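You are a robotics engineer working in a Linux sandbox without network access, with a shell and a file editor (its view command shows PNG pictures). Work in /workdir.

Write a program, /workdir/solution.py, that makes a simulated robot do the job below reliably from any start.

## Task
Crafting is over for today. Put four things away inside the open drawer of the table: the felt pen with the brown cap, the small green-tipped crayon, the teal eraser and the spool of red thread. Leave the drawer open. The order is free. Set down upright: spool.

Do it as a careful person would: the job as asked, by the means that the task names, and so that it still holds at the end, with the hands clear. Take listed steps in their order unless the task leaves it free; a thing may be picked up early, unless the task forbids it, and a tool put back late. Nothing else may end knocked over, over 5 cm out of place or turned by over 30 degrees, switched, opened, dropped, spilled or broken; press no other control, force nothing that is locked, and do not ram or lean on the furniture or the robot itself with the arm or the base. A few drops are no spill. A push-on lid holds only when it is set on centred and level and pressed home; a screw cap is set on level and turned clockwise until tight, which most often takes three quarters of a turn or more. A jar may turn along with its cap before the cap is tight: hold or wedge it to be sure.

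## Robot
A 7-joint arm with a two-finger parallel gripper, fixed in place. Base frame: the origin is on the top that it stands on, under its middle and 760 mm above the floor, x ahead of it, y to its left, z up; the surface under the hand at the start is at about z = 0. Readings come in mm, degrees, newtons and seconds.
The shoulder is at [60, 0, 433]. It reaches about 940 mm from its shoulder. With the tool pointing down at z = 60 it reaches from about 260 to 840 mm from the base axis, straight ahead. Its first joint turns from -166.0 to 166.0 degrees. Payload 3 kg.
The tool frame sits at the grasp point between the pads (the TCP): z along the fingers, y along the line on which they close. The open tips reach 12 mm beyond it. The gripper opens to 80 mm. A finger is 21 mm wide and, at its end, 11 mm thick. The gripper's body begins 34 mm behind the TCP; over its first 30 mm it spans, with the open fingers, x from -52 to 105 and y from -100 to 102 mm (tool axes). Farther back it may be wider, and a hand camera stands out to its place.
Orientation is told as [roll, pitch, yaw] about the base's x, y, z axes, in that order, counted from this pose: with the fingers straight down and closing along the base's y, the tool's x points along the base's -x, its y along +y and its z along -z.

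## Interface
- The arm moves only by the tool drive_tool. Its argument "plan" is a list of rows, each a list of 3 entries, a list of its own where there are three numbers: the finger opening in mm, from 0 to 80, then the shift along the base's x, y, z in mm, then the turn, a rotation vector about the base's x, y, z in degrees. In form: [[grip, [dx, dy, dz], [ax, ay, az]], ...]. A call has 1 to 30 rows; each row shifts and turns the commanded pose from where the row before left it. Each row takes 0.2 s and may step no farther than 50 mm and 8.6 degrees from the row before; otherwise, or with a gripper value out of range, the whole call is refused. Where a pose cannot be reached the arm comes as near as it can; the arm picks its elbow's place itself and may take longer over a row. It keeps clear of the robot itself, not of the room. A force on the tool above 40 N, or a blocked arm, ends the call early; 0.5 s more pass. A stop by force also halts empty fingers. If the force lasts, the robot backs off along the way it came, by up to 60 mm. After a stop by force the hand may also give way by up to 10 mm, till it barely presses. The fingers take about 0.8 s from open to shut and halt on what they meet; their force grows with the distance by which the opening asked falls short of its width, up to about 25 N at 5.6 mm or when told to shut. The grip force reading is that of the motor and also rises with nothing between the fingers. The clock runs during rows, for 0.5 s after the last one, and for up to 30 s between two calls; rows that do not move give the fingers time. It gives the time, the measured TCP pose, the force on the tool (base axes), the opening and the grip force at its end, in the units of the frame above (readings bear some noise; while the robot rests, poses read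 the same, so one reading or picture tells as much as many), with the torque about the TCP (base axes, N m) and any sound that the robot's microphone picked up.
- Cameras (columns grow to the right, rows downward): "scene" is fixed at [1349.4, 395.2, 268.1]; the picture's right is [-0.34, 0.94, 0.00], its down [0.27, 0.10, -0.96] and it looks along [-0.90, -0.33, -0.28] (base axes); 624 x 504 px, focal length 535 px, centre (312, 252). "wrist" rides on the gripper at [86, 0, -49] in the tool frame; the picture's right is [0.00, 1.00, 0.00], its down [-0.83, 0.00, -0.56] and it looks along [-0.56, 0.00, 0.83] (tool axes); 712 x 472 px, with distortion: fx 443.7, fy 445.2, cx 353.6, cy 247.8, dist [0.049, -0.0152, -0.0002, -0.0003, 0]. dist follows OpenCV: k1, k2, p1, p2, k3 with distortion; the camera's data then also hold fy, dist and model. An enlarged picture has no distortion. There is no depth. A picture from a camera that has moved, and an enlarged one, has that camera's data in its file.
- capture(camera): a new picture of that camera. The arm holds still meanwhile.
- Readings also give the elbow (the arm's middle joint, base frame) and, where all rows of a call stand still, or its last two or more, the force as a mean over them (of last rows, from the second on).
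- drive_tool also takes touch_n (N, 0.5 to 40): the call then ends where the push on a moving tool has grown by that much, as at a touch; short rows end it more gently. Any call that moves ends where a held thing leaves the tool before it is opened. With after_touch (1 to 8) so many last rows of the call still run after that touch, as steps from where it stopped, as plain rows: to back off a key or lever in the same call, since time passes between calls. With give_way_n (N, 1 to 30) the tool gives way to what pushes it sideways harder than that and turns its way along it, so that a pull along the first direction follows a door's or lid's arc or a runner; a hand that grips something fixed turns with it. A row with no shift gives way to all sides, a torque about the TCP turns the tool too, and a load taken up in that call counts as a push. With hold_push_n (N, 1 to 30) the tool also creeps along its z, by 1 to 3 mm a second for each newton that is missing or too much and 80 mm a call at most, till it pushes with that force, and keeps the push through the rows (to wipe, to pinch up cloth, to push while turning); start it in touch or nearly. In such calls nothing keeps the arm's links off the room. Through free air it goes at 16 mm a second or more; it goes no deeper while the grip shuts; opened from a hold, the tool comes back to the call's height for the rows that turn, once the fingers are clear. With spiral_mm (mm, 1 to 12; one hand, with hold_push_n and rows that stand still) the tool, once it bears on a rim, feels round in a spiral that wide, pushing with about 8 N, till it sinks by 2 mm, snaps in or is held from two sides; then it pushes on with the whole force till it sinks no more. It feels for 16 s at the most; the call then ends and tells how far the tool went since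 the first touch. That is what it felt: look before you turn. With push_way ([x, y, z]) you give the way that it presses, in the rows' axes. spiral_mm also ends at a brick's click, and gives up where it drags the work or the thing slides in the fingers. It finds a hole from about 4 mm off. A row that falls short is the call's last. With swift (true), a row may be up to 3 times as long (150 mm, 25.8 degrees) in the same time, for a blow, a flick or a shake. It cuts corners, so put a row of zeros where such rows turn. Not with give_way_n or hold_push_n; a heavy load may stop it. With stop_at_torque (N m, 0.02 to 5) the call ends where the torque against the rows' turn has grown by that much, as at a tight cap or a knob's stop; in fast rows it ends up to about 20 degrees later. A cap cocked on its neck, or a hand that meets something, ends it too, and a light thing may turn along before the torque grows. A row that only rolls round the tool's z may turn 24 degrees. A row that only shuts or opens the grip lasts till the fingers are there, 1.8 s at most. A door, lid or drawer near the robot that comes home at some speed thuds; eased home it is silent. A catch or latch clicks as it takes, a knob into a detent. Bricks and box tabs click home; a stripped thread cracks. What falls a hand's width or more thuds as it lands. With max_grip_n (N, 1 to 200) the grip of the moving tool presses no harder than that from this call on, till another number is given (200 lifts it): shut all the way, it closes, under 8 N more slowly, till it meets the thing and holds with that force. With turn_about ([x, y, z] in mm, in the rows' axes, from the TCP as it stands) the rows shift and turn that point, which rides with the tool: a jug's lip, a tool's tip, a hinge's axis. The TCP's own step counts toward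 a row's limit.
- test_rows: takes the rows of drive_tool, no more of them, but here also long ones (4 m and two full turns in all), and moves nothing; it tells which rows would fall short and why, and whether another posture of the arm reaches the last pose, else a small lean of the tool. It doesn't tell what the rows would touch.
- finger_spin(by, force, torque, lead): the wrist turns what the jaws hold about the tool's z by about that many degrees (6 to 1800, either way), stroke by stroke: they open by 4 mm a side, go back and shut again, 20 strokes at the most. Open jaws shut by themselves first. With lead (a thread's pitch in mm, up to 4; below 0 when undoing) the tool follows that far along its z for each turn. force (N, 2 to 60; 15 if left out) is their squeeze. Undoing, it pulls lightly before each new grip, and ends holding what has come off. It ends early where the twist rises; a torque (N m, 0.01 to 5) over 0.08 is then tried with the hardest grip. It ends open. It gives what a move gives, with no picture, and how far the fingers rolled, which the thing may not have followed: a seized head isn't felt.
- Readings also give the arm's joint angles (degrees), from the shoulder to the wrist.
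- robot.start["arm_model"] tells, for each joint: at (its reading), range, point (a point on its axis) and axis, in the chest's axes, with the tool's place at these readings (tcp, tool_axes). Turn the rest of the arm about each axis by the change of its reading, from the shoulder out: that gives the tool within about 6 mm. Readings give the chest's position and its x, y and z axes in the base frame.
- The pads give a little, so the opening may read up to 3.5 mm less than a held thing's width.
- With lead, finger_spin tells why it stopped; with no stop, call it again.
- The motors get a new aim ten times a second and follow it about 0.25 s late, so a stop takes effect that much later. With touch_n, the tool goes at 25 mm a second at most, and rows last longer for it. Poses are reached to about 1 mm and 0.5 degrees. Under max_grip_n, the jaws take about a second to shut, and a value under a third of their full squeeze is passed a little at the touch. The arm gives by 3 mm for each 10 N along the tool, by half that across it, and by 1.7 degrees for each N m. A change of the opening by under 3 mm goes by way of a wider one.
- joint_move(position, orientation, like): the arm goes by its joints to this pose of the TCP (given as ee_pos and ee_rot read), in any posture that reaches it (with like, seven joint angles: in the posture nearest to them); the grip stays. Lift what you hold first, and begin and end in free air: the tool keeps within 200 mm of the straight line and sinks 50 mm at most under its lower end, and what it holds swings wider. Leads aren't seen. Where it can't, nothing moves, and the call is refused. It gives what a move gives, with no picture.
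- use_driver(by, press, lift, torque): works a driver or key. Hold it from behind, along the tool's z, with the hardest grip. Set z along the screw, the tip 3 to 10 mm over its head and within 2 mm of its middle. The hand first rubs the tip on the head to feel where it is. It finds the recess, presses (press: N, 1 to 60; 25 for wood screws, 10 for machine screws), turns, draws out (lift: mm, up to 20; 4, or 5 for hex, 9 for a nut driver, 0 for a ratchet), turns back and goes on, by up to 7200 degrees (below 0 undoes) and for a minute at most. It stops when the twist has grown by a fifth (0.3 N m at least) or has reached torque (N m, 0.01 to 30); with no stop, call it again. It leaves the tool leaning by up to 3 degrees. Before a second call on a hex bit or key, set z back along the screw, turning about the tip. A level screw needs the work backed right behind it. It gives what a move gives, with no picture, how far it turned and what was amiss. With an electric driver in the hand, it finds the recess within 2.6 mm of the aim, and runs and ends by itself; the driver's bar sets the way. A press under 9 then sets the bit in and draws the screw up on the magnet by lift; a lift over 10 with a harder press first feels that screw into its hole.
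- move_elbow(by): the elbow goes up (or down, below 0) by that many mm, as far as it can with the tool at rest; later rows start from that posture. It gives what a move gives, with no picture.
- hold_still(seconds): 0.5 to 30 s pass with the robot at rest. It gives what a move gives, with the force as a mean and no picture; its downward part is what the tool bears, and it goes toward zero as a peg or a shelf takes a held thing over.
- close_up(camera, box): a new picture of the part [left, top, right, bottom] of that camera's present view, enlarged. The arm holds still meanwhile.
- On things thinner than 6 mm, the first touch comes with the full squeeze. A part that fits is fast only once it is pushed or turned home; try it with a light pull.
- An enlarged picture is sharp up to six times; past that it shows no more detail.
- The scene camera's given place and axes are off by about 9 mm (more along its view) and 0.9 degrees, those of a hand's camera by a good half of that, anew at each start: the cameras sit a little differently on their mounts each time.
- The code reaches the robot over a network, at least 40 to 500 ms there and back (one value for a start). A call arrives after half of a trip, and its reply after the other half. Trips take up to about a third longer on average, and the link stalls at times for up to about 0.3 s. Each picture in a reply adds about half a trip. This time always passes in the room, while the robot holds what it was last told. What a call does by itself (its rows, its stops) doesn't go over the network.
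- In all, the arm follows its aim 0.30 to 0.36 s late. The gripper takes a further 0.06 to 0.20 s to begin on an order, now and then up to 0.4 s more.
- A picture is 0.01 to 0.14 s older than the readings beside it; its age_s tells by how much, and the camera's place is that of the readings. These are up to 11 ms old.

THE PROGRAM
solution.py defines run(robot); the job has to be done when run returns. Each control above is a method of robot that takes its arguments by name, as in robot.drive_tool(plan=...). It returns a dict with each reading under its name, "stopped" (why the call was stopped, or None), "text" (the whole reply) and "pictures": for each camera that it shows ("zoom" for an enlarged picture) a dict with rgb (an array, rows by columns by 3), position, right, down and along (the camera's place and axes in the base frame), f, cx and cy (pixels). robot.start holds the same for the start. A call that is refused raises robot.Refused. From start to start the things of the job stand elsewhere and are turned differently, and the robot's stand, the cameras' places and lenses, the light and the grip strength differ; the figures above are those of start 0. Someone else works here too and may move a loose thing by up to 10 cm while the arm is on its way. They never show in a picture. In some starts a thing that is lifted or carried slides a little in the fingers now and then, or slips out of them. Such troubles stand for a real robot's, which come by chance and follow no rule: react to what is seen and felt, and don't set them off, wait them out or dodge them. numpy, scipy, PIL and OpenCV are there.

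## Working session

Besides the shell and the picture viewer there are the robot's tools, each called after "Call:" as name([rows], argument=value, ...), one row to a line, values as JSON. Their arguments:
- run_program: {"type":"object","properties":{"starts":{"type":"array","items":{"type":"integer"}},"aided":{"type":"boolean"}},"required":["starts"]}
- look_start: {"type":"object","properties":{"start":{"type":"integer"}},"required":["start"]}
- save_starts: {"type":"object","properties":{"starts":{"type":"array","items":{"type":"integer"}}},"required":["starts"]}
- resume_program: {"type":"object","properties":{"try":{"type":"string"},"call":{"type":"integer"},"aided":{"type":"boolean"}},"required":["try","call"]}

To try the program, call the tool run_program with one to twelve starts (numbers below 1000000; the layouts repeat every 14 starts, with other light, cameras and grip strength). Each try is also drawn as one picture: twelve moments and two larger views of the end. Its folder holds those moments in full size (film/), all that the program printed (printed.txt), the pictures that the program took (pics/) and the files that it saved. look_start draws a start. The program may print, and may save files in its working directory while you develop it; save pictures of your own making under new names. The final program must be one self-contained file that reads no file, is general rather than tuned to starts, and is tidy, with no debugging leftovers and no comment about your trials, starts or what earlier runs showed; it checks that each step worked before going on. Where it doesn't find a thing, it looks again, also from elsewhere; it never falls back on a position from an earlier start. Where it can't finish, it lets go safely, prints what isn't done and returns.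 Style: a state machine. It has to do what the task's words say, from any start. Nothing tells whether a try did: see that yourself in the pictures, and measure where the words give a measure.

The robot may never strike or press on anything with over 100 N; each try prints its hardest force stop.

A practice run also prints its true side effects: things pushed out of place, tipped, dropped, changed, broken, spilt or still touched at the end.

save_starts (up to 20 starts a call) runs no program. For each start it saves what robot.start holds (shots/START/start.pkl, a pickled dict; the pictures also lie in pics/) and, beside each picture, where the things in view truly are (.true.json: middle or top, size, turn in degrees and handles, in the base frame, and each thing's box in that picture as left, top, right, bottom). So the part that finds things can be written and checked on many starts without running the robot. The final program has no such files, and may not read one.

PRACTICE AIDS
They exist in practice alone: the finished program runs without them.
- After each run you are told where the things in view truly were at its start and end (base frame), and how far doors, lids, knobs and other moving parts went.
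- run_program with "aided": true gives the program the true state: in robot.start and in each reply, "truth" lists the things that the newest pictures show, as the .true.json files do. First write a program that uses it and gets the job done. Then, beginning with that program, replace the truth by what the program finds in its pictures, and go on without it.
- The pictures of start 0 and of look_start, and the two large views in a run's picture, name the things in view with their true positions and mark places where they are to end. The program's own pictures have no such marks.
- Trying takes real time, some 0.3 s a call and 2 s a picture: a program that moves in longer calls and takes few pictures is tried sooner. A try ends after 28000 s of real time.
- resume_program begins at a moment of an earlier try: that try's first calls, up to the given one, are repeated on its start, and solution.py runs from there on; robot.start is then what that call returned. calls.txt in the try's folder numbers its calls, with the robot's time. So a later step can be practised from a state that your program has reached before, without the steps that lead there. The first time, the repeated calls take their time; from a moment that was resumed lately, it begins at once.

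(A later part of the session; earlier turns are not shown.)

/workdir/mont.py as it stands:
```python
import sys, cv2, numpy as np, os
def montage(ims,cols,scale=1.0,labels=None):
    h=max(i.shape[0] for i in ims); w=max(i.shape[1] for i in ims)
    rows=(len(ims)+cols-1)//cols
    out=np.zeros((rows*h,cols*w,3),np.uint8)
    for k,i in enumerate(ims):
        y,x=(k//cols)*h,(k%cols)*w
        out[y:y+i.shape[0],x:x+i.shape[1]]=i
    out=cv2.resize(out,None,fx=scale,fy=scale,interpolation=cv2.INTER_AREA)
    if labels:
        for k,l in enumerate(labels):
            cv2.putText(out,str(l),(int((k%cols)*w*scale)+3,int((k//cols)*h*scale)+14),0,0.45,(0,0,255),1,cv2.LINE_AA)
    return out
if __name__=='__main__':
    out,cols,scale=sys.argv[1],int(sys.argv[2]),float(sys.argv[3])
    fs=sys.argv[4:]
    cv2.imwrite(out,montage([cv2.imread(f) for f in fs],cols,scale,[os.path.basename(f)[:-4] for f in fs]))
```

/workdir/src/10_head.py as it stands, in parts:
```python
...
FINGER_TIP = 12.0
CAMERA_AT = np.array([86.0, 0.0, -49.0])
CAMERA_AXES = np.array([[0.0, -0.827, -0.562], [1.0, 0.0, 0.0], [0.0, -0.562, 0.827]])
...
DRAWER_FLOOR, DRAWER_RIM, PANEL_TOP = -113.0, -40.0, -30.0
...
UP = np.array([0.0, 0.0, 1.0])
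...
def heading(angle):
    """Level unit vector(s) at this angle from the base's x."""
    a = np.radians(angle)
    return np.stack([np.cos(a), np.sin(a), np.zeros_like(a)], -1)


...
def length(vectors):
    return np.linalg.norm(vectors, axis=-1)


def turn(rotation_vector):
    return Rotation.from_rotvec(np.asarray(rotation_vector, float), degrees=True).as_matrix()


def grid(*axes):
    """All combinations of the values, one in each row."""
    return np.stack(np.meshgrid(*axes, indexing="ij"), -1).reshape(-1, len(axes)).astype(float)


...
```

Call:
run_program(starts=[0,1,2,3,4,5,6,7,8,9,11,13], aided=true)

```text
start 0: the program ran to its end; ended at 76 s after 44 calls; force stops 0; side effects: none; picture: runs/007_start0/film.png
truly, at the start (base frame, mm): felt pen middle [287.0, -252.0, 21.0], turned -127.0 degrees; table left drawer top [650.0, 200.0, -113.0], turned 180.0 degrees; crayon middle [613.0, 51.0, 4.0], turned -107.0 degrees; eraser middle [464.0, -14.0, 6.0], turned -117.0 degrees; thread spool middle [521.0, 40.0, 22.0], turned 30.0 degrees; card fence middle [349.0, -250.0, 16.0], turned 144.0 degrees; pen cap middle [224.0, -204.0, 22.0], turned -127.0 degrees
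truly, at the end (base frame, mm): felt pen middle [287.0, -252.0, 21.0], turned -127.0 degrees; table left drawer top [650.0, 200.0, -113.0], turned 180.0 degrees; crayon middle [613.0, 51.0, 4.0], turned -107.0 degrees; eraser middle [464.0, -14.0, 6.0], turned -117.0 degrees; thread spool middle [521.0, 40.0, 22.0], turned 30.0 degrees; pen cap middle [224.0, -204.0, 22.0], turned -127.0 degrees; card fence middle [349.0, -250.0, 16.0], turned 144.0 degrees; bamboo board middle [334.0, -312.0, 8.0], turned 173.0 degrees; drip tile middle [25.0, -280.0, 3.0], turned 163.0 degrees; long foam slab middle [320.0, -515.0, 11.0], turned 174.0 degrees; small foam block middle [135.0, -488.0, 11.0], turned -171.0 degrees; right table drawer middle [50.0, -97.0, -90.0], slid to 0.0 (shut 0.0, open 310.0); ruler middle [-40.0, -162.0, 1.0], turned -177.0 degrees; glue gun trigger middle [-61.0, -254.0, 29.0], turned to -0.0 degrees (shut 0.0, open 24.0); glue gun middle [-69.0, -251.0, 53.0], turned -17.0 degrees; glue stick tray middle [-35.0, -405.0, 8.0], turned 176.0 degrees
truly, parts that move: glue gun trigger turns from 0 (shut) to 24 (open) degrees: -0 at the start, -0 to -0 on the way, -0 at the end; wire stand turns from 0 (shut) to 125 (open) degrees: -0 at the start, -0 to -0 on the way, -0 at the end; left table drawer slides from 0 (shut) to 310 (open) mm: 310 at the start, 310 to 310 on the way, 310 at the end; right table drawer slides from 0 (shut) to 310 (open) mm: 0 at the start, 0 to 0 on the way, 0 at the end

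start 1: the program ran to its end; ended at 77 s after 45 calls; force stops 0; side effects: none; picture: runs/007_start1/film.png
truly, at the start (base frame, mm): felt pen middle [345.0, -10.0, 21.0], turned -82.0 degrees; table left drawer top [283.0, 566.0, -113.0], turned -135.0 degrees; crayon middle [220.0, 332.0, 4.0], turned -18.0 degrees; eraser middle [411.0, 354.0, 6.0], turned -58.0 degrees; thread spool middle [454.0, 488.0, 22.0], turned 70.0 degrees; crayon middle [172.0, 518.0, -109.0], turned -158.0 degrees; left table drawer middle [273.0, 575.0, -90.0], slid to 310.0 (shut 0.0, open 310.0)
truly, at the end (base frame, mm): felt pen middle [345.0, -10.0, 21.0], turned -82.0 degrees; table left drawer top [283.0, 566.0, -113.0], turned -135.0 degrees; crayon middle [220.0, 332.0, 4.0], turned -18.0 degrees; eraser middle [411.0, 354.0, 6.0], turned -58.0 degrees; thread spool middle [454.0, 488.0, 22.0], turned 70.0 degrees; card fence middle [389.0, 35.0, 16.0], turned -171.0 degrees; pen cap middle [268.0, -21.0, 22.0], turned -82.0 degrees; bamboo board middle [421.0, -19.0, 8.0], turned -142.0 degrees; drip tile middle [180.0, -216.0, 3.0], turned -152.0 degrees; long foam slab middle [555.0, -173.0, 11.0], turned -141.0 degrees; small foam block middle [405.0, -285.0, 11.0], turned -126.0 degrees; right table drawer middle [69.0, -68.0, -90.0], slid to 0.0 (shut 0.0, open 310.0); craft chick middle [684.0, -67.0, 38.0], turned -149.0 degrees; glue gun middle [94.0, -262.0, 53.0], turned 29.0 degrees; glue stick tray middle [226.0, -346.0, 8.0], turned -139.0 degrees; foam egg middle [719.0, 9.0, 27.0], turned 155.0 degrees
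truly, parts that move: left table drawer slides from 0 (shut) to 310 (open) mm: 310 at the start, 310 to 310 on the way, 310 at the end; wire stand turns from 0 (shut) to 125 (open) degrees: -0 at the start, -0 to -0 on the way, -0 at the end; right table drawer slides from 0 (shut) to 310 (open) mm: 0 at the start, 0 to 0 on the way, 0 at the end

start 2: the program ran to its end; ended at 81 s after 44 calls; force stops 0; side effects: none; picture: runs/007_start2/film.png
truly, at the start (base frame, mm): felt pen middle [25.0, -380.0, 21.0], turned -172.0 degrees; table left drawer top [601.0, -318.0, -113.0], turned 135.0 degrees; crayon middle [301.0, -414.0, 4.0], turned -56.0 degrees; eraser middle [332.0, -302.0, 6.0], turned 179.0 degrees; thread spool middle [374.0, -366.0, 22.0], turned 115.0 degrees; crayon middle [554.0, -208.0, -109.0], turned 112.0 degrees; left table drawer middle [610.0, -309.0, -90.0], slid to 310.0 (shut 0.0, open 310.0)
truly, at the end (base frame, mm): felt pen middle [25.0, -380.0, 21.0], turned -172.0 degrees; table left drawer top [601.0, -318.0, -113.0], turned 135.0 degrees; crayon middle [301.0, -414.0, 4.0], turned -56.0 degrees; eraser middle [332.0, -302.0, 6.0], turned 179.0 degrees; thread spool middle [374.0, -366.0, 22.0], turned 115.0 degrees; pen cap middle [14.0, -303.0, 22.0], turned -172.0 degrees; card fence middle [70.0, -424.0, 16.0], turned 99.0 degrees; bamboo board middle [16.0, -456.0, 8.0], turned 128.0 degrees; drip tile middle [-180.0, -216.0, 3.0], turned 118.0 degrees; long foam slab middle [-138.0, -590.0, 11.0], turned 129.0 degrees; ruler middle [-143.0, -86.0, 1.0], turned 138.0 degrees; glue gun trigger middle [-223.0, -136.0, 29.0], turned to -0.0 degrees (shut 0.0, open 24.0); glue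 gun middle [-227.0, -129.0, 53.0], turned -62.0 degrees; glue stick tray middle [-311.0, -262.0, 8.0], turned 131.0 degrees; trimmings tray middle [-230.0, -682.0, 6.0], turned 137.0 degrees
truly, parts that move: left table drawer slides from 0 (shut) to 310 (open) mm: 310 at the start, 310 to 310 on the way, 310 at the end; glue gun trigger turns from 0 (shut) to 24 (open) degrees: -0 at the start, -0 to -0 on the way, -0 at the end

start 3: the program ran to its end; ended at 84 s after 44 calls; force stops 0; side effects: none; picture: runs/007_start3/film.png
truly, at the start (base frame, mm): felt pen middle [25.0, -380.0, 21.0], turned -172.0 degrees; table left drawer top [601.0, -318.0, -113.0], turned 135.0 degrees; crayon middle [447.0, -508.0, 4.0], turned 31.0 degrees; eraser middle [305.0, -307.0, 6.0], turned 86.0 degrees; thread spool middle [196.0, -255.0, 22.0], turned 35.0 degrees; card fence middle [70.0, -424.0, 16.0], turned 99.0 degrees; pen cap middle [14.0, -303.0, 22.0], turned -172.0 degrees; bamboo board middle [16.0, -456.0, 8.0], turned 128.0 degrees
truly, at the end (base frame, mm): felt pen middle [25.0, -380.0, 21.0], turned -172.0 degrees; table left drawer top [601.0, -318.0, -113.0], turned 135.0 degrees; crayon middle [447.0, -508.0, 4.0], turned 31.0 degrees; eraser middle [305.0, -307.0, 6.0], turned 86.0 degrees; thread spool middle [196.0, -255.0, 22.0], turned 35.0 degrees; pen cap middle [14.0, -303.0, 22.0], turned -172.0 degrees; card fence middle [70.0, -424.0, 16.0], turned 99.0 degrees; bamboo board middle [16.0, -456.0, 8.0], turned 128.0 degrees; drip tile middle [-180.0, -216.0, 3.0], turned 118.0 degrees; long foam slab middle [-138.0, -590.0, 11.0], turned 129.0 degrees; small foam block middle [-250.0, -441.0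, 11.0], turned 144.0 degrees; right table drawer middle [-33.0, -104.0, -90.0], slid to 0.0 (shut 0.0, open 310.0); glue gun middle [-227.0, -129.0, 53.0], turned -62.0 degrees; glue stick tray middle [-311.0, -262.0, 8.0], turned 131.0 degrees; craft chick middle [-32.0, -719.0, 38.0], turned 121.0 degrees; plain card fence middle [-330.0, -495.0, 0.0], turned -53.0 degrees
truly, parts that move: left table drawer slides from 0 (shut) to 310 (open) mm: 310 at the start, 310 to 310 on the way, 310 at the end; right table drawer slides from 0 (shut) to 310 (open) mm: 0 at the start, 0 to 0 on the way, 0 at the end

start 4: the program ran to its end; ended at 83 s after 45 calls; force stops 0; side effects: none; picture: runs/007_start4/film.png
truly, at the start (base frame, mm): felt pen middle [380.0, 25.0, 21.0], turned -82.0 degrees; table left drawer top [318.0, 601.0, -113.0], turned -135.0 degrees; crayon middle [341.0, 471.0, 4.0], turned -80.0 degrees; eraser middle [504.0, 579.0, 6.0], turned -60.0 degrees; thread spool middle [342.0, 247.0, 22.0], turned -136.0 degrees; card fence middle [424.0, 70.0, 16.0], turned -171.0 degrees; pen cap middle [303.0, 14.0, 22.0], turned -82.0 degrees; bamboo board middle [456.0, 16.0, 8.0], turned -142.0 degrees; left table drawer middle [309.0, 610.0, -90.0], slid to 310.0 (shut 0.0, open 310.0); art brush middle [728.0, 357.0, 5.0], turned -131.0 degrees; crayon middle [208.0, 554.0, -109.0], turned -158.0 degrees; art brush middle [740.0, 327.0, 5.0], turned -134.0 degrees; sponge middle [728.0, 460.0, 16.0]
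truly, at the end (base frame, mm): felt pen middle [380.0, 25.0, 21.0], turned -82.0 degrees; table left drawer top [318.0, 601.0, -113.0], turned -135.0 degrees; crayon middle [341.0, 471.0, 4.0], turned -80.0 degrees; eraser middle [504.0, 579.0, 6.0], turned -60.0 degrees; thread spool middle [342.0, 247.0, 22.0], turned -136.0 degrees; pen cap middle [303.0, 14.0, 22.0], turned -82.0 degrees; card fence middle [424.0, 70.0, 16.0], turned -171.0 degrees; bamboo board middle [456.0, 16.0, 8.0], turned -142.0 degrees; long foam slab middle [590.0, -138.0, 11.0], turned -141.0 degrees; small foam block middle [441.0, -250.0, 11.0], turned -126.0 degrees; right table drawer middle [104.0, -33.0, -90.0], slid to 0.0 (shut 0.0, open 310.0); craft chick middle [719.0, -32.0, 38.0], turned -149.0 degrees; plain card fence middle [495.0, -330.0, 0.0], turned 37.0 degrees; foam flower middle [642.0, -239.0, 5.0], turned -135.0 degrees; foam flower middle [619.0, -268.0, 5.0], turned -118.0 degrees; foam egg middle [754.0, 45.0, 27.0], turned 155.0 degrees
truly, parts that move: left table drawer slides from 0 (shut) to 310 (open) mm: 310 at the start, 310 to 310 on the way, 310 at the end; right table drawer slides from 0 (shut) to 310 (open) mm: 0 at the start, 0 to 0 on the way, 0 at the end

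start 5: the program ran to its end; ended at 90 s after 45 calls; force stops 0; side effects: none; picture: runs/007_start5/film.png
truly, at the start (base frame, mm): felt pen middle [380.0, 25.0, 21.0], turned -82.0 degrees; table left drawer top [318.0, 601.0, -113.0], turned -135.0 degrees; crayon middle [371.0, 246.0, 4.0], turned 33.0 degrees; eraser middle [441.0, 433.0, 6.0], turned 104.0 degrees; thread spool middle [445.0, 567.0, 22.0], turned -172.0 degrees; card fence middle [424.0, 70.0, 16.0], turned -171.0 degrees; bamboo board middle [456.0, 16.0, 8.0], turned -142.0 degrees; pen cap middle [303.0, 14.0, 22.0], turned -82.0 degrees; foam crumb middle [667.0, -33.0, 3.0], turned -70.0 degrees; long foam slab middle [590.0, -138.0, 11.0], turned -141.0 degrees; foam egg middle [754.0, 45.0, 27.0], turned 155.0 degrees; craft chick middle [719.0, -32.0, 38.0], turned -149.0 degrees; art brush middle [740.0, 327.0, 5.0], turned -134.0 degrees; art brush middle [728.0, 357.0, 5.0], turned -131.0 degrees; foam ball middle [793.0, 93.0, 20.0], turned -135.0 degrees
truly, at the end (base frame, mm): felt pen middle [380.0, 25.0, 21.0], turned -82.0 degrees; table left drawer top [318.0, 601.0, -113.0], turned -135.0 degrees; crayon middle [371.0, 246.0, 4.0], turned 33.0 degrees; eraser middle [441.0, 433.0, 6.0], turned 104.0 degrees; thread spool middle [445.0, 567.0, 22.0], turned -172.0 degrees; pen cap middle [303.0, 14.0, 22.0], turned -82.0 degrees; card fence middle [424.0, 70.0, 16.0], turned -171.0 degrees; bamboo board middle [456.0, 16.0, 8.0], turned -142.0 degrees; drip tile middle [216.0, -180.0, 3.0], turned -152.0 degrees; long foam slab middle [590.0, -138.0, 11.0], turned -141.0 degrees; small foam block middle [441.0, -250.0, 11.0], turned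 -126.0 degrees; right table drawer middle [104.0, -33.0, -90.0], slid to 0.0 (shut 0.0, open 310.0); ruler middle [86.0, -143.0, 1.0], turned -132.0 degrees; glue gun trigger middle [136.0, -223.0, 29.0], turned to -0.0 degrees (shut 0.0, open 24.0); glue gun middle [129.0, -227.0, 53.0], turned 28.0 degrees; glue stick tray middle [262.0, -311.0, 8.0], turned -139.0 degrees
truly, parts that move: glue gun trigger turns from 0 (shut) to 24 (open) degrees: -0 at the start, -0 to -0 on the way, -0 at the end; left table drawer slides from 0 (shut) to 310 (open) mm: 310 at the start, 310 to 310 on the way, 310 at the end; right table drawer slides from 0 (shut) to 310 (open) mm: 0 at the start, 0 to 0 on the way, 0 at the end

start 6: the program ran to its end; ended at 76 s after 45 calls; force stops 0; side effects: none; picture: runs/007_start6/film.png
truly, at the start (base frame, mm): felt pen middle [380.0, 25.0, 21.0], turned -82.0 degrees; table left drawer top [318.0, 601.0, -113.0], turned -135.0 degrees; crayon middle [240.0, 341.0, 4.0], turned -32.0 degrees; eraser middle [366.0, 460.0, 6.0], turned -135.0 degrees; thread spool middle [392.0, 366.0, 22.0], turned -47.0 degrees; card fence middle [424.0, 70.0, 16.0], turned -171.0 degrees; pen cap middle [303.0, 14.0, 22.0], turned -82.0 degrees; bamboo board middle [456.0, 16.0, 8.0], turned -142.0 degrees; art brush middle [728.0, 357.0, 5.0], turned -131.0 degrees; art brush middle [740.0, 327.0, 5.0], turned -134.0 degrees; foam crumb middle [667.0, -33.0, 3.0], turned -70.0 degrees; foam egg middle [754.0, 45.0, 27.0], turned 155.0 degrees
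truly, at the end (base frame, mm): felt pen middle [380.0, 25.0, 21.0], turned -82.0 degrees; table left drawer top [318.0, 601.0, -113.0], turned -135.0 degrees; crayon middle [240.0, 341.0, 4.0], turned -32.0 degrees; eraser middle [366.0, 460.0, 6.0], turned -135.0 degrees; thread spool middle [392.0, 366.0, 22.0], turned -47.0 degrees; pen cap middle [303.0, 14.0, 22.0], turned -82.0 degrees; card fence middle [424.0, 70.0, 16.0], turned -171.0 degrees; bamboo board middle [456.0, 16.0, 8.0], turned -142.0 degrees; drip tile middle [216.0, -180.0, 3.0], turned -152.0 degrees; long foam slab middle [590.0, -138.0, 11.0], turned -141.0 degrees; small foam block middle [441.0, -250.0, 11.0], turned -126.0 degrees; right table drawer middle [104.0, -33.0, -90.0], slid to 0.0 (shut 0.0, open 310.0); ruler middle [86.0, -143.0, 1.0], turned -132.0 degrees; glue gun trigger middle [136.0, -223.0, 29.0], turned to -0.0 degrees (shut 0.0, open 24.0); glue gun middle [129.0, -227.0, 53.0], turned 28.0 degrees; glue stick tray middle [262.0, -311.0, 8.0], turned -139.0 degrees
truly, parts that move: glue gun trigger turns from 0 (shut) to 24 (open) degrees: -0 at the start, -0 to -0 on the way, -0 at the end; left table drawer slides from 0 (shut) to 310 (open) mm: 310 at the start, 310 to 310 on the way, 310 at the end; right table drawer slides from 0 (shut) to 310 (open) mm: 0 at the start, 0 to 0 on the way, 0 at the end

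start 7: the program ran to its end; ended at 83 s after 46 calls; force stops 0; side effects: none; picture: runs/007_start7/film.png
truly, at the start (base frame, mm): felt pen middle [451.0, 96.0, 21.0], turned -82.0 degrees; table left drawer top [389.0, 672.0, -113.0], turned -135.0 degrees; crayon middle [341.0, 308.0, 4.0], turned -159.0 degrees; eraser middle [648.0, 480.0, 6.0], turned -146.0 degrees; thread spool middle [508.0, 402.0, 22.0], turned 83.0 degrees; pen cap middle [374.0, 85.0, 22.0], turned -82.0 degrees
truly, at the end (base frame, mm): felt pen middle [451.0, 96.0, 21.0], turned -82.0 degrees; table left drawer top [389.0, 672.0, -113.0], turned -135.0 degrees; crayon middle [341.0, 308.0, 4.0], turned -159.0 degrees; eraser middle [648.0, 480.0, 6.0], turned -146.0 degrees; thread spool middle [508.0, 402.0, 22.0], turned 83.0 degrees; pen cap middle [374.0, 85.0, 22.0], turned -82.0 degrees; card fence middle [495.0, 141.0, 16.0], turned -171.0 degrees; bamboo board middle [527.0, 87.0, 8.0], turned -142.0 degrees; drip tile middle [286.0, -110.0, 3.0], turned -152.0 degrees; long foam slab middle [661.0, -67.0, 11.0], turned -141.0 degrees; small foam block middle [511.0, -179.0, 11.0], turned -126.0 degrees; right table drawer middle [175.0, 38.0, -90.0], slid to 0.0 (shut 0.0, open 310.0); ruler middle [157.0, -72.0, 1.0], turned -132.0 degrees; glue gun trigger middle [207.0, -152.0, 29.0], turned to -0.0 degrees (shut 0.0, open 24.0); glue gun middle [200.0, -156.0, 53.0], turned 29.0 degrees; glue stick tray middle [332.0, -240.0, 8.0], turned -139.0 degrees
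truly, parts that move: glue gun trigger turns from 0 (shut) to 24 (open) degrees: -0 at the start, -0 to -0 on the way, -0 at the end; left table drawer slides from 0 (shut) to 310 (open) mm: 310 at the start, 310 to 310 on the way, 310 at the end; right table drawer slides from 0 (shut) to 310 (open) mm: 0 at the start, 0 to 0 on the way, 0 at the end

start 8: the program ran to its end; ended at 78 s after 45 calls; force stops 0; side effects: none; picture: runs/007_start8/film.png
truly, at the start (base frame, mm): felt pen middle [337.0, -251.0, 21.0], turned -127.0 degrees; table left drawer top [700.0, 200.0, -113.0], turned 180.0 degrees; crayon middle [653.0, -79.0, 4.0], turned -62.0 degrees; eraser middle [781.0, 7.0, 6.0], turned 164.0 degrees; thread spool middle [690.0, 78.0, 22.0], turned 43.0 degrees; crayon middle [588.0, 245.0, -109.0], turned 157.0 degrees; left table drawer middle [700.0, 213.0, -90.0], slid to 310.0 (shut 0.0, open 310.0)
truly, at the end (base frame, mm): felt pen middle [337.0, -251.0, 21.0], turned -127.0 degrees; table left drawer top [700.0, 200.0, -113.0], turned 180.0 degrees; crayon middle [653.0, -79.0, 4.0], turned -62.0 degrees; eraser middle [781.0, 7.0, 6.0], turned 164.0 degrees; thread spool middle [690.0, 78.0, 22.0], turned 43.0 degrees; pen cap middle [274.0, -204.0, 22.0], turned -127.0 degrees; card fence middle [400.0, -250.0, 16.0], turned 144.0 degrees; bamboo board middle [384.0, -311.0, 8.0], turned 173.0 degrees; drip tile middle [75.0, -280.0, 3.0], turned 163.0 degrees; long foam slab middle [370.0, -515.0, 11.0], turned 174.0 degrees; ruler middle [10.0, -162.0, 1.0], turned -177.0 degrees; glue gun middle [-19.0, -252.0, 53.0], turned -17.0 degrees; glue stick tray middle [15.0, -405.0, 8.0], turned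 176.0 degrees; felt pen middle [-9.0, -491.0, 9.0], turned 89.0 degrees; trimmings tray middle [370.0, -645.0, 6.0], turned -178.0 degrees
truly, parts that move: left table drawer slides from 0 (shut) to 310 (open) mm: 310 at the start, 310 to 310 on the way, 310 at the end; glue gun trigger turns from 0 (shut) to 24 (open) degrees: -0 at the start, -0 to -0 on the way, -0 at the end; wire stand turns from 0 (shut) to 125 (open) degrees: -0 at the start, -0 to -0 on the way, -0 at the end

start 9: the program ran to its end; ended at 87 s after 45 calls; force stops 0; side effects: none; picture: runs/007_start9/film.png
truly, at the start (base frame, mm): felt pen middle [451.0, 96.0, 21.0], turned -82.0 degrees; table left drawer top [389.0, 672.0, -113.0], turned -135.0 degrees; crayon middle [496.0, 554.0, 4.0], turned -62.0 degrees; eraser middle [404.0, 531.0, 6.0], turned -73.0 degrees; thread spool middle [398.0, 312.0, 22.0], turned -38.0 degrees
truly, at the end (base frame, mm): felt pen middle [451.0, 96.0, 21.0], turned -82.0 degrees; table left drawer top [389.0, 672.0, -113.0], turned -135.0 degrees; crayon middle [496.0, 554.0, 4.0], turned -62.0 degrees; eraser middle [404.0, 531.0, 6.0], turned -73.0 degrees; thread spool middle [398.0, 312.0, 22.0], turned -38.0 degrees; pen cap middle [374.0, 85.0, 22.0], turned -82.0 degrees; card fence middle [495.0, 141.0, 16.0], turned -171.0 degrees; bamboo board middle [527.0, 87.0, 8.0], turned -142.0 degrees; drip tile middle [286.0, -110.0, 3.0], turned -152.0 degrees; long foam slab middle [661.0, -67.0, 11.0], turned -141.0 degrees; small foam block middle [511.0, -179.0, 11.0], turned -126.0 degrees; ruler middle [157.0, -72.0, 1.0], turned -132.0 degrees; glue gun trigger middle [207.0, -152.0, 29.0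], turned to -0.0 degrees (shut 0.0, open 24.0); glue gun middle [200.0, -156.0, 53.0], turned 29.0 degrees; glue stick tray middle [332.0, -240.0, 8.0], turned -139.0 degrees; craft chick middle [790.0, 39.0, 38.0], turned -149.0 degrees
truly, parts that move: glue gun trigger turns from 0 (shut) to 24 (open) degrees: -0 at the start, -0 to -0 on the way, -0 at the end; left table drawer slides from 0 (shut) to 310 (open) mm: 310 at the start, 310 to 310 on the way, 310 at the end

start 11: the program ran to its end; ended at 70 s after 45 calls; force stops 0; side effects: none; picture: runs/007_start11/film.png
truly, at the start (base frame, mm): felt pen middle [613.0, 251.0, 21.0], turned 53.0 degrees; table left drawer top [250.0, -200.0, -113.0], turned 0.0 degrees; crayon middle [552.0, 116.0, 4.0], turned -3.0 degrees; eraser middle [334.0, 57.0, 6.0], turned -40.0 degrees; thread spool middle [544.0, 71.0, 22.0], turned 95.0 degrees; card fence middle [550.0, 250.0, 16.0], turned -36.0 degrees; bamboo board middle [566.0, 311.0, 8.0], turned -7.0 degrees; pen cap middle [676.0, 204.0, 22.0], turned 53.0 degrees; art brush middle [133.0, 262.0, 5.0], turned 4.0 degrees; art brush middle [145.0, 292.0, 5.0], turned 1.0 degrees; foam egg middle [335.0, 502.0, 27.0], turned -70.0 degrees
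truly, at the end (base frame, mm): felt pen middle [613.0, 251.0, 21.0], turned 53.0 degrees; table left drawer top [250.0, -200.0, -113.0], turned 0.0 degrees; crayon middle [552.0, 116.0, 4.0], turned -3.0 degrees; eraser middle [334.0, 57.0, 6.0], turned -40.0 degrees; thread spool middle [544.0, 71.0, 22.0], turned 95.0 degrees; pen cap middle [676.0, 204.0, 22.0], turned 53.0 degrees; card fence middle [550.0, 250.0, 16.0], turned -36.0 degrees; bamboo board middle [566.0, 311.0, 8.0], turned -7.0 degrees; long foam slab middle [580.0, 515.0, 11.0], turned -6.0 degrees; right table drawer middle [850.0, 97.0, -90.0], slid to 0.0 (shut 0.0, open 310.0); craft chick middle [414.0, 531.0, 38.0], turned -14.0 degrees; foam flower middle [615.0, 623.0, 5.0], turned 0.0 degrees; foam egg middle [335.0, 502.0, 27.0], turned -70.0 degrees; trimmings tray middle [580.0, 645.0, 6.0], turned 2.0 degrees; foam wing middle [546.0, 644.0, 5.0], turned -155.0 degrees; foam flower middle [614.0, 668.0, 5.0], turned 34.0 degrees
truly, parts that move: sharpener crank turns from 0 (shut) to 360 (open) degrees: 0 at the start, 0 to 0 on the way, 0 at the end; left table drawer slides from 0 (shut) to 310 (open) mm: 310 at the start, 310 to 310 on the way, 310 at the end; right table drawer slides from 0 (shut) to 310 (open) mm: 0 at the start, 0 to 0 on the way, 0 at the end
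short [334.  60. 173.  80. -20.   3.] [346.  60. 171.  81. -19.   3.] None
short [350.  44. 114. 140.   0.  -0.] [346.  60. 171.  81. -19.   3.] stopped in row 1: the arm was blocked (arm near the robot's body); the commanded pose is now the measured one

start 13: the program ran to its end; ended at 74 s after 45 calls; force stops 0; side effects: none; picture: runs/007_start13/film.png
truly, at the start (base frame, mm): felt pen middle [310.0, -46.0, 21.0], turned -82.0 degrees; table left drawer top [247.0, 530.0, -113.0], turned -135.0 degrees; crayon middle [301.0, 254.0, 4.0], turned 41.0 degrees; eraser middle [441.0, 509.0, 6.0], turned -51.0 degrees; thread spool middle [325.0, 414.0, 22.0], turned -91.0 degrees; left table drawer middle [238.0, 540.0, -90.0], slid to 310.0 (shut 0.0, open 310.0); crayon middle [137.0, 483.0, -109.0], turned -158.0 degrees; crayon middle [237.0, 622.0, -109.0], turned -111.0 degrees
truly, at the end (base frame, mm): felt pen middle [310.0, -46.0, 21.0], turned -82.0 degrees; table left drawer top [247.0, 530.0, -113.0], turned -135.0 degrees; crayon middle [301.0, 254.0, 4.0], turned 41.0 degrees; eraser middle [441.0, 509.0, 6.0], turned -51.0 degrees; thread spool middle [325.0, 414.0, 22.0], turned -91.0 degrees; card fence middle [353.0, 0.0, 16.0], turned -171.0 degrees; bamboo board middle [386.0, -55.0, 8.0], turned -142.0 degrees; pen cap middle [232.0, -57.0, 22.0], turned -82.0 degrees; long foam slab middle [520.0, -209.0, 11.0], turned -141.0 degrees; small foam block middle [370.0, -320.0, 11.0], turned -126.0 degrees; drip tile middle [145.0, -251.0, 3.0], turned -152.0 degrees; glue gun trigger middle [65.0, -294.0, 29.0], turned to -0.0 degrees (shut 0.0, open 24.0); ruler middle [16.0, -214.0, 1.0], turned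 -132.0 degrees; glue gun middle [58.0, -297.0, 53.0], turned 28.0 degrees; glue stick tray middle [191.0, -382.0, 8.0], turned -139.0 degrees; plain card fence middle [424.0, -401.0, 0.0], turned 37.0 degrees
truly, parts that move: left table drawer slides from 0 (shut) to 310 (open) mm: 310 at the start, 310 to 310 on the way, 310 at the end; glue gun trigger turns from 0 (shut) to 24 (open) degrees: -0 at the start, -0 to -0 on the way, -0 at the end; wire stand turns from 0 (shut) to 125 (open) degrees: -0 at the start, -0 to -0 on the way, -0 at the end
```

```bash
cd /workdir; cat > data.py <<'E'
import pickle, glob, numpy as np, cv2
from mont import montage
def load(run): return pickle.load(open(f'runs/{run}/log.pkl','rb'))
def show(ims,cols,scale,labels=None,out='viz/a.png'): cv2.imwrite(out,montage([np.ascontiguousarray(i[:,:,::-1]) for i in ims],cols,scale,labels))
E
python3 - <<'E'
from data import *
L=load('007_start6')[:21:1]; M=load('007_start3')
sel=[L[i] for i in (1,2,3,4,5,6,11,12,14,16,18,20)]+[M[i] for i in (1,2,3,4,11,12,18,20)]
show([r['pic']['rgb'] for r in sel],4,0.55,[r['tag'] for r in sel])
E
```

```text
(no output)
```

View /workdir/viz/a.png

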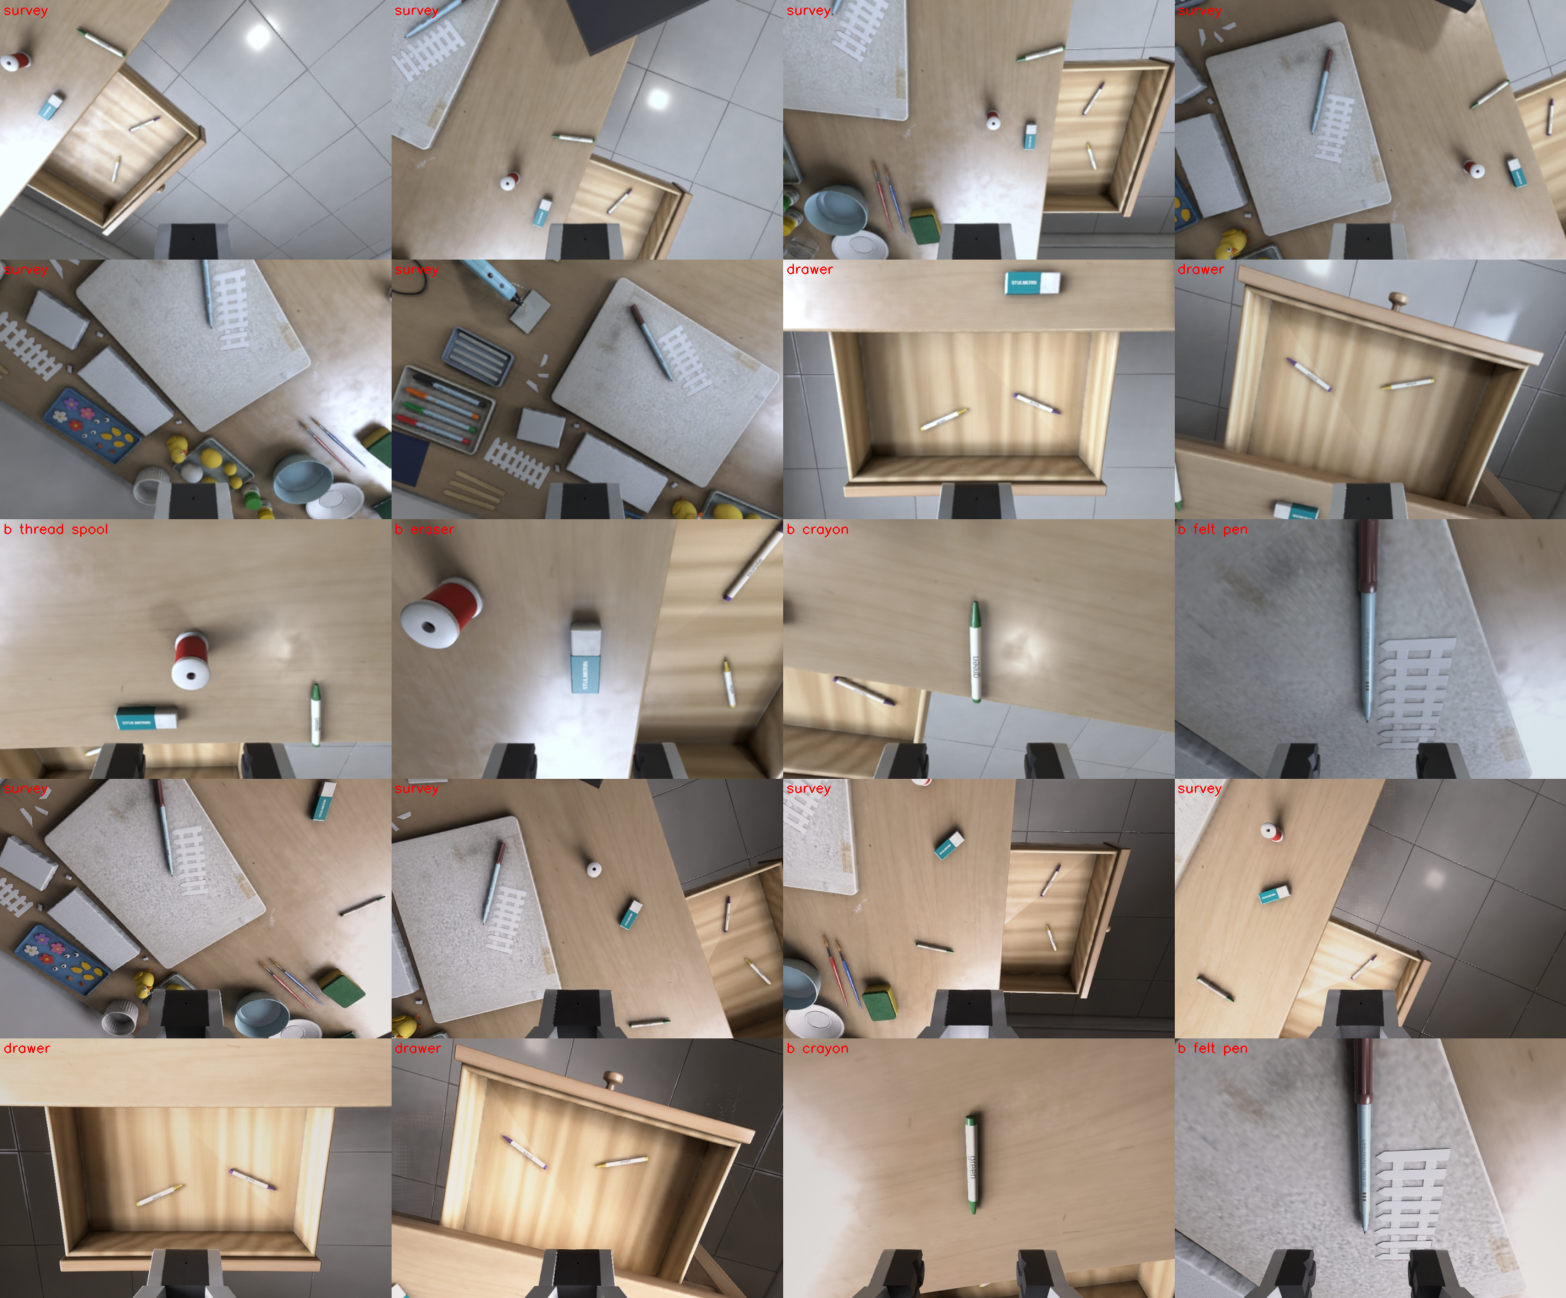

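```bash
cd /workdir; cat > src/30_camera.py <<'E'


# ---------------------------------------------------------------- the hand camera

def finger_corners(opening, side):
    """The outline of one finger in tool axes: the corners of its end and of its root."""
    end = grid([-10.5, 10.5], [0, 11], [FINGER_TIP, -8])
    root = grid([-10.5, 10.5], [10, 27], [-34])
    return (np.vstack([end, root]) + [0, opening / 2, 0]) * [1, side, 1]


class View:
    """One picture of the hand camera, freed of distortion."""

    def __init__(self, picture, opening, camera):
        self.camera = camera
        self.told_place = np.array(picture["position"], float)
        self.told_axes = np.column_stack([picture[key] for key in ("right", "down", "along")])
        self.focal = np.array([picture["f"], picture.get("fy", picture["f"])], float)
        self.middle = np.array([picture["cx"], picture["cy"]], float)
        self.size = np.array(picture["rgb"].shape[1::-1])
        lens = np.diag([*self.focal, 1.0])
        lens[:2, 2] = self.middle
        distortion = np.array(picture.get("dist", np.zeros(5)), float)
        maps = cv2.initUndistortRectifyMap(lens, distortion, None, lens, tuple(self.size), cv2.CV_32FC1)
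        self.rgb = cv2.remap(np.ascontiguousarray(picture["rgb"]), *maps, cv2.INTER_CUBIC,
                             borderMode=cv2.BORDER_REPLICATE)
        self.framed = (maps[0] >= 0) & (maps[0] <= self.size[0] - 1) & (maps[1] >= 0) & (maps[1] <= self.size[1] - 1)
        self.opening = opening
        self.settle()

    def settle(self):
        """Takes over the camera's present calibration and masks the fingers."""
        self.place = self.told_place + self.told_axes @ self.camera.mount[:3]
        self.axes = self.told_axes @ turn(self.camera.mount[3:])
        fingers = np.zeros(self.framed.shape, np.uint8)
        tool = self.told_axes @ CAMERA_AXES.T
        for side in (-1, 1):
            corners = self.told_place + (finger_corners(self.opening, side) - CAMERA_AT) @ tool.T
            cv2.fillConvexPoly(fingers, cv2.convexHull(self.pixels(corners).astype(np.int32)), 1)
        slack = 15 if self.camera.calibrated else 61
        self.clear = self.framed & (cv2.dilate(fingers, np.ones((slack, slack), np.uint8)) == 0)

    def pixels(self, points):
        seen = (np.asarray(points, float) - self.place) @ self.axes
        return np.clip(seen[..., :2] / np.maximum(seen[..., 2:], 1.0), -9, 9) * self.focal + self.middle

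    def rays(self, pixels):
        flat = (np.asarray(pixels, float) - self.middle) / self.focal
        return np.concatenate([flat, np.ones_like(flat[..., :1])], -1) @ self.axes.T

    def on_level(self, pixels, height):
        """Where the pixels' rays meet the level plane at this height."""
        rays = self.rays(pixels)
        return self.place + rays * ((height - self.place[2]) / np.minimum(rays[..., 2], -0.05))[..., None]

    def scale(self, point):
        """The size of a pixel at this point."""
        return (point - self.place) @ self.axes[:, 2] / self.focal[0]

    def sample(self, layer, points):
        """The layer's values at the points, and whether each of them is in clear view."""
        at = self.pixels(points).astype(np.float32)
        shape = at.shape[:-1]
        at = at.reshape(-1, shape[-1], 2)
        values = cv2.remap(layer, at, None, cv2.INTER_LINEAR, borderMode=cv2.BORDER_REPLICATE)
        clear = cv2.remap(self.clear.view(np.uint8), at, None, cv2.INTER_NEAREST)
        return values.reshape(shape + layer.shape[2:]), clear.reshape(shape) > 0


class Camera:
    """Takes views, and works out from them how the camera really sits on the hand."""

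    MOUNT_DOUBT = np.array([3.0, 3.0, 3.0, 0.35, 0.35, 0.35])

    def __init__(self):
        self.mount = np.zeros(6)
        self.calibrated = False
        self.views, self.marks, self.pairs = [], [], []

    def learn_from(self, view):
        """Keeps the view for the calibration and pairs its marks with those of earlier views."""
        grey = cv2.cvtColor(view.rgb, cv2.COLOR_RGB2GRAY)
        finder = cv2.SIFT_create(900, contrastThreshold=0.008, enable_precise_upscale=True)
        points, looks = finder.detectAndCompute(grey, view.clear.view(np.uint8))
        if len(points) < 2:
            points, looks = [], np.zeros((0, 128), np.float32)
        flat = (np.array([p.pt for p in points]).reshape(-1, 2) - view.middle) / view.focal
        rays = np.column_stack([flat, np.ones(len(flat))])
        for other, (other_rays, other_looks) in enumerate(self.marks):
            if len(rays) and len(other_rays):
                self.pairs += [(len(self.views), other, *rays[best.queryIdx], *other_rays[best.trainIdx])
                               for best, second in cv2.BFMatcher().knnMatch(looks, other_looks, k=2)
                               if best.distance < 0.75 * second.distance]
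        self.views.append(view)
        self.marks.append((rays, looks))

    def calibrate(self):
        """Finds the mount at which the rays of paired marks meet, those on the table at z = 0."""
        places = np.array([view.told_place for view in self.views])
        axes = np.array([view.told_axes for view in self.views])

        def meeting(mount, pairs):
            ends = []
            for index, rays in ((pairs[:, 0].astype(int), pairs[:, 2:5]), (pairs[:, 1].astype(int), pairs[:, 5:])):
                ways = np.einsum("nij,nj->ni", axes[index] @ turn(mount[3:]), rays)
                ends += [places[index] + axes[index] @ mount[:3], ways / length(ways)[:, None]]
            a, way_a, b, way_b = ends
            normal = np.cross(way_a, way_b)
            sine = length(normal) + 1e-9
            far_a, far_b = (np.sum(np.cross(b - a, way) * normal, 1) / sine ** 2 for way in (way_b, way_a))
            pixel = np.hypot(far_a, far_b) / self.views[0].focal[0]
            height = (a[:, 2] + far_a * way_a[:, 2] + b[:, 2] + far_b * way_b[:, 2]) / 2
            sound = (np.minimum(far_a, far_b) > 110) & (sine > 0.08) & (height > DRAWER_FLOOR - 30)
            return np.sum((b - a) * normal, 1) / sine / pixel, height, sine / pixel, sound

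        pairs = np.array(self.pairs).reshape(-1, 8)
        mount = self.mount
        for limit in (12, 4, 2, 1.5):
            miss, height, _, sound = meeting(mount, pairs)
            good = sound & (np.abs(miss) < limit)
            if good.sum() < 30:
                return
            kept, on_table = pairs[good], (np.abs(height[good]) < 2.0) & (limit < 3)

            def errors(trial):
                miss, height, sharpness, _ = meeting(trial, kept)
                return np.concatenate([miss, 0.5 * (height * sharpness)[on_table], 0.5 * trial / self.MOUNT_DOUBT])

            mount = least_squares(errors, mount, loss="soft_l1", f_scale=0.4, x_scale=self.MOUNT_DOUBT).x
        self.mount, self.calibrated = mount, True
        for view in self.views:
            view.settle()
E
cat > build.sh <<'E'
#!/bin/bash
cd /workdir; cat src/[0-9][0-9]_*.py > core.py
E
chmod +x build.sh; ./build.sh; cat > /tmp/x.py <<'E'
from core import *
from data import *
import time
np.set_printoptions(precision=2,suppress=True,linewidth=200)
M={}
for s in (0,1,2,3,4,5,6,7,8,9,11,13):
    L=load(f'007_start{s}'); cam=Camera(); t=time.time(); out=[]
    for i,r in enumerate(L):
        cam.learn_from(View(r['pic'],r['width'],cam))
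        if i in (10,12,20): cam.calibrate(); out.append(cam.mount.copy())
    print(s,len(cam.pairs),out[2],'survey err',out[0]-out[2],'+drawer',out[1]-out[2],round(time.time()-t,1)); M[f'007_start{s}']=cam.mount
pickle.dump(M,open('mounts.pkl','wb'))
E
python3 - < /tmp/x.py
```

```text
0 8072 [ 1.3   1.26 -1.82 -0.06  0.02  0.57] survey err [ 1.48  1.02 -0.34 -0.   -0.05 -0.12] +drawer [ 0.71 -0.01  0.06  0.05 -0.08  0.01] 14.4
1 8486 [ 0.7  -1.99 -4.7  -0.19  0.42 -0.4 ] survey err [ 0.61 -0.31 -0.38 -0.11 -0.02 -0.04] +drawer [ 0.4  -0.04 -0.11  0.01 -0.02 -0.01] 18.3
2 6112 [ 0.92 -2.6  -8.5   0.27  0.27  0.37] survey err [-0.25 -1.33 -0.26 -0.08  0.05 -0.02] +drawer [-0.64  0.17 -0.47  0.01  0.06  0.02] 12.0
3 6349 [ 3.52  1.33 -5.84 -0.09 -0.06 -0.25] survey err [-1.05 -0.65 -0.27 -0.1   0.04  0.08] +drawer [-0.22 -0.26 -0.1   0.02  0.03 -0.01] 13.4
4 7149 [-1.85  1.23 -4.32  0.19  0.19  0.4 ] survey err [ 0.95  2.84 -0.3   0.2   0.   -0.11] +drawer [ 0.2   2.02  0.12  0.26 -0.03  0.03] 13.7
5 8512 [ 0.65 -2.71 -3.45  0.2   0.39 -0.24] survey err [ 1.01  0.73 -0.2   0.02 -0.01 -0.11] +drawer [ 0.12  0.85 -0.19  0.04 -0.   -0.01] 15.1
6 7923 [ 0.24 -2.69 -1.34 -0.21  0.26 -0.03] survey err [-0.41  1.49 -0.11  0.08  0.01  0.05] +drawer [-0.08  0.3   0.1   0.05  0.01  0.  ] 11.7
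7 6754 [ 4.53  0.33 -7.18  0.08  0.62 -0.21] survey err [ 0.03  1.5  -0.15  0.06 -0.04  0.05] +drawer [ 0.43  0.51  0.   -0.   -0.04  0.  ] 10.8
8 7095 [-5.96  1.57 -1.22  0.5  -0.27  0.19] survey err [ 0.21 -0.65 -0.3  -0.13  0.04 -0.07] +drawer [-0.26 -0.75 -0.18 -0.09  0.03 -0.  ] 9.6
9 7510 [ 1.07 -1.04  4.01  0.4  -0.38  0.38] survey err [-0.02 -0.12 -0.3  -0.11 -0.05  0.06] +drawer [ 0.37 -0.06 -0.17 -0.05 -0.02 -0.02] 10.5
11 6542 [ 2.52  0.69 -1.89 -0.45  0.31 -0.26] survey err [-0.71  0.95 -0.02  0.03 -0.    0.08] +drawer [-0.04 -0.29  0.22 -0.01  0.01 -0.02] 9.5
13 6969 [ 1.56  0.43 -1.11  0.   -0.03 -0.08] survey err [-0.33  1.24 -0.3   0.01 -0.05  0.11] +drawer [ 0.33 -0.53  0.06 -0.04 -0.05  0.02] 9.9
```

```bash
cd /workdir; cat > /tmp/x.py <<'E'
from core import *
from data import *
np.set_printoptions(precision=2,suppress=True,linewidth=200)
M=pickle.load(open('mounts.pkl','rb'))
for s in (0,2,3,7,8,9):
    L=load(f'007_start{s}'); cam=Camera()
    for r in L: cam.learn_from(View(r['pic'],r['width'],cam))
    places = np.array([view.told_place for view in cam.views]); axes = np.array([view.told_axes for view in cam.views])
    def meeting(m,pairs):
        ends=[]
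        for index, rays in ((pairs[:, 0].astype(int), pairs[:, 2:5]), (pairs[:, 1].astype(int), pairs[:, 5:])):
            rays=rays.copy(); r2=(rays[:,:2]**2).sum(1,keepdims=True); rays[:,:2]*=(1-m[6]/100-m[7]*r2/100)
            ways = np.einsum("nij,nj->ni", axes[index] @ turn(m[3:6]), rays)
            ends += [places[index] + axes[index] @ m[:3], ways / length(ways)[:, None]]
        a,wa,b,wb=ends; n=np.cross(wa,wb); s=length(n)+1e-9
        fa,fb=(np.sum(np.cross(b - a, w) * n, 1) / s ** 2 for w in (wb, wa))
        return np.sum((b-a)*n,1)/s/np.hypot(fa,fb)*444,(a[:,2]+fa*wa[:,2]+b[:,2]+fb*wb[:,2])/2,(np.minimum(fa,fb)>110)&(s>.08)
    P=np.array(cam.pairs); m=np.r_[M[f'007_start{s}'],0,0]
    e,h,ok=meeting(m,P); g=ok&(abs(e)<1.5)&(h>-140); K=P[g]; h=h[g]
    tb=abs(h)<3; bd=abs(h-16)<3
    def rep(m):
        e,h,_=meeting(m,K); print('   ',m,'res %.3f'%np.median(abs(e)),'table %.2f board %.2f'%(np.median(h[tb]),np.median(h[bd])),tb.sum(),bd.sum(), 'drawer %.1f'%np.median(h[abs(h+113)<4]))
    print(s); rep(m)
    rep(np.r_[least_squares(lambda x:meeting(np.r_[x,0,0],K)[0],m[:6],loss='soft_l1',f_scale=.4).x,0,0])
    rep(least_squares(lambda x:meeting(x,K)[0],m,loss='soft_l1',f_scale=.4).x)
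E
python3 - < /tmp/x.py
```

```text
0
    [ 1.3   1.26 -1.82 -0.06  0.02  0.57  0.    0.  ] res 0.171 table 0.56 board 16.73 510 1269 drawer -112.5
    [ 1.34  1.37 -1.94 -0.05  0.02  0.57  0.    0.  ] res 0.165 table 0.74 board 16.89 510 1269 drawer -112.4
    [ 1.42  1.45 -2.58 -0.04  0.01  0.57  0.18 -0.1 ] res 0.158 table 0.79 board 16.99 510 1269 drawer -112.4
2
    [ 0.92 -2.6  -8.5   0.27  0.27  0.37  0.    0.  ] res 0.177 table 0.43 board 16.23 331 1254 drawer -112.2
    [ 0.95 -2.43 -8.68  0.28  0.27  0.37  0.    0.  ] res 0.168 table 0.65 board 16.44 331 1254 drawer -112.1
    [ 0.83 -2.63 -7.99  0.26  0.28  0.38 -0.19  0.04] res 0.149 table 0.46 board 16.38 331 1254 drawer -111.9
3
    [ 3.52  1.33 -5.84 -0.09 -0.06 -0.25  0.    0.  ] res 0.170 table 0.52 board 16.39 213 1184 drawer -112.4
    [ 3.54  1.41 -5.99 -0.08 -0.06 -0.25  0.    0.  ] res 0.165 table 0.67 board 16.52 213 1184 drawer -112.4
    [ 3.43  1.33 -5.44 -0.09 -0.04 -0.25 -0.15  0.05] res 0.154 table 0.57 board 16.43 213 1184 drawer -112.4
7
    [ 4.53  0.33 -7.18  0.08  0.62 -0.21  0.    0.  ] res 0.187 table 0.21 board 16.09 430 1059 drawer -111.9
    [ 4.51  0.23 -7.12  0.07  0.63 -0.21  0.    0.  ] res 0.187 table 0.15 board 15.98 430 1059 drawer -111.9
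    [ 4.65  0.43 -8.19  0.09  0.61 -0.2   0.27 -0.06] res 0.182 table 0.18 board 16.18 430 1059 drawer -111.9
8
    [-5.96  1.57 -1.22  0.5  -0.27  0.19  0.    0.  ] res 0.143 table 0.30 board 16.21 428 1891 drawer -112.0
    [-5.95  1.64 -1.27  0.5  -0.27  0.19  0.    0.  ] res 0.146 table 0.36 board 16.30 428 1891 drawer -112.0
    [-5.95  1.65 -1.25  0.51 -0.27  0.19 -0.02  0.04] res 0.144 table 0.38 board 16.31 428 1891 drawer -112.0
9
    [ 1.07 -1.04  4.01  0.4  -0.38  0.38  0.    0.  ] res 0.185 table 0.81 board 16.67 374 1258 drawer -112.2
    [ 1.09 -0.85  3.83  0.41 -0.38  0.38  0.    0.  ] res 0.183 table 1.02 board 16.91 374 1258 drawer -112.2
    [ 1.11 -0.83  3.7   0.42 -0.38  0.38 -0.    0.09] res 0.180 table 1.02 board 16.88 374 1258 drawer -112.2
```

```bash
cd /workdir; cat >> data.py <<'E'
NAMES={'felt pen':'pen','crayon':'crayon','eraser':'eraser','thread spool':'spool'}
def truth_of(L):
    """job things (centre, axis yaw) and drawer from a log without manipulation"""
    T={}
    for r in L:
        ts=r['truth']
        for t in ts:
            if t['name'] in NAMES and NAMES[t['name']] not in T:
                c=np.array(t['centre']); yaw=t['yaw']
                if t['name']=='felt pen':
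                    yaw=yaw-90; c=c+14.25*np.array([np.cos(np.radians(yaw)),np.sin(np.radians(yaw)),0])
                T[NAMES[t['name']]]=(c,yaw)
            if t['name']=='table left drawer': T['drawer']=(np.array(t['top']),t['yaw']-90)
    return T
def views_of(run,core):
    L=load(run); cam=core.Camera(); cam.mount=pickle.load(open('mounts.pkl','rb'))[run]; cam.calibrated=True
    return L,[core.View(r['pic'],r['width'],cam) for r in L]
E
cat > /tmp/x.py <<'E'
import core
from core import *
from data import *
rows=[]
for s in (4,9):
    L,V=views_of(f'007_start{s}',core); T=truth_of(L); row=[]
    for n,i,z,h in (('pen',19,21,95),('crayon',17,4,55),('eraser',15,12,40),('spool',13,43,25),('spool',14,43,25)):
        c,yaw=T[n]; a=heading(yaw); b=heading(yaw+90)
        X,Y=np.meshgrid(np.arange(-h,h,.3),np.arange(-30,30,.3)); P=c*[1,1,0]+z*UP+X[...,None]*a+Y[...,None]*b
        im=V[i].sample(V[i].rgb,P)[0].copy()
        for t in range(-h,h+1,5): cv2.line(im,(int((t+h)/.3),0),(int((t+h)/.3),(20 if t==0 else 12) if t%10==0 else 6),(0,0,255))
        for t in range(-30,31,5): cv2.line(im,(0,int((t+30)/.3)),(12 if t%10==0 else 6,int((t+30)/.3)),(0,0,255))
        row.append(im)
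    rows.append(np.hstack(row))
cv2.imwrite('viz/a.png',np.vstack(rows)[:,:,::-1])
E
python3 - < /tmp/x.py
```

```text
(no output)
```

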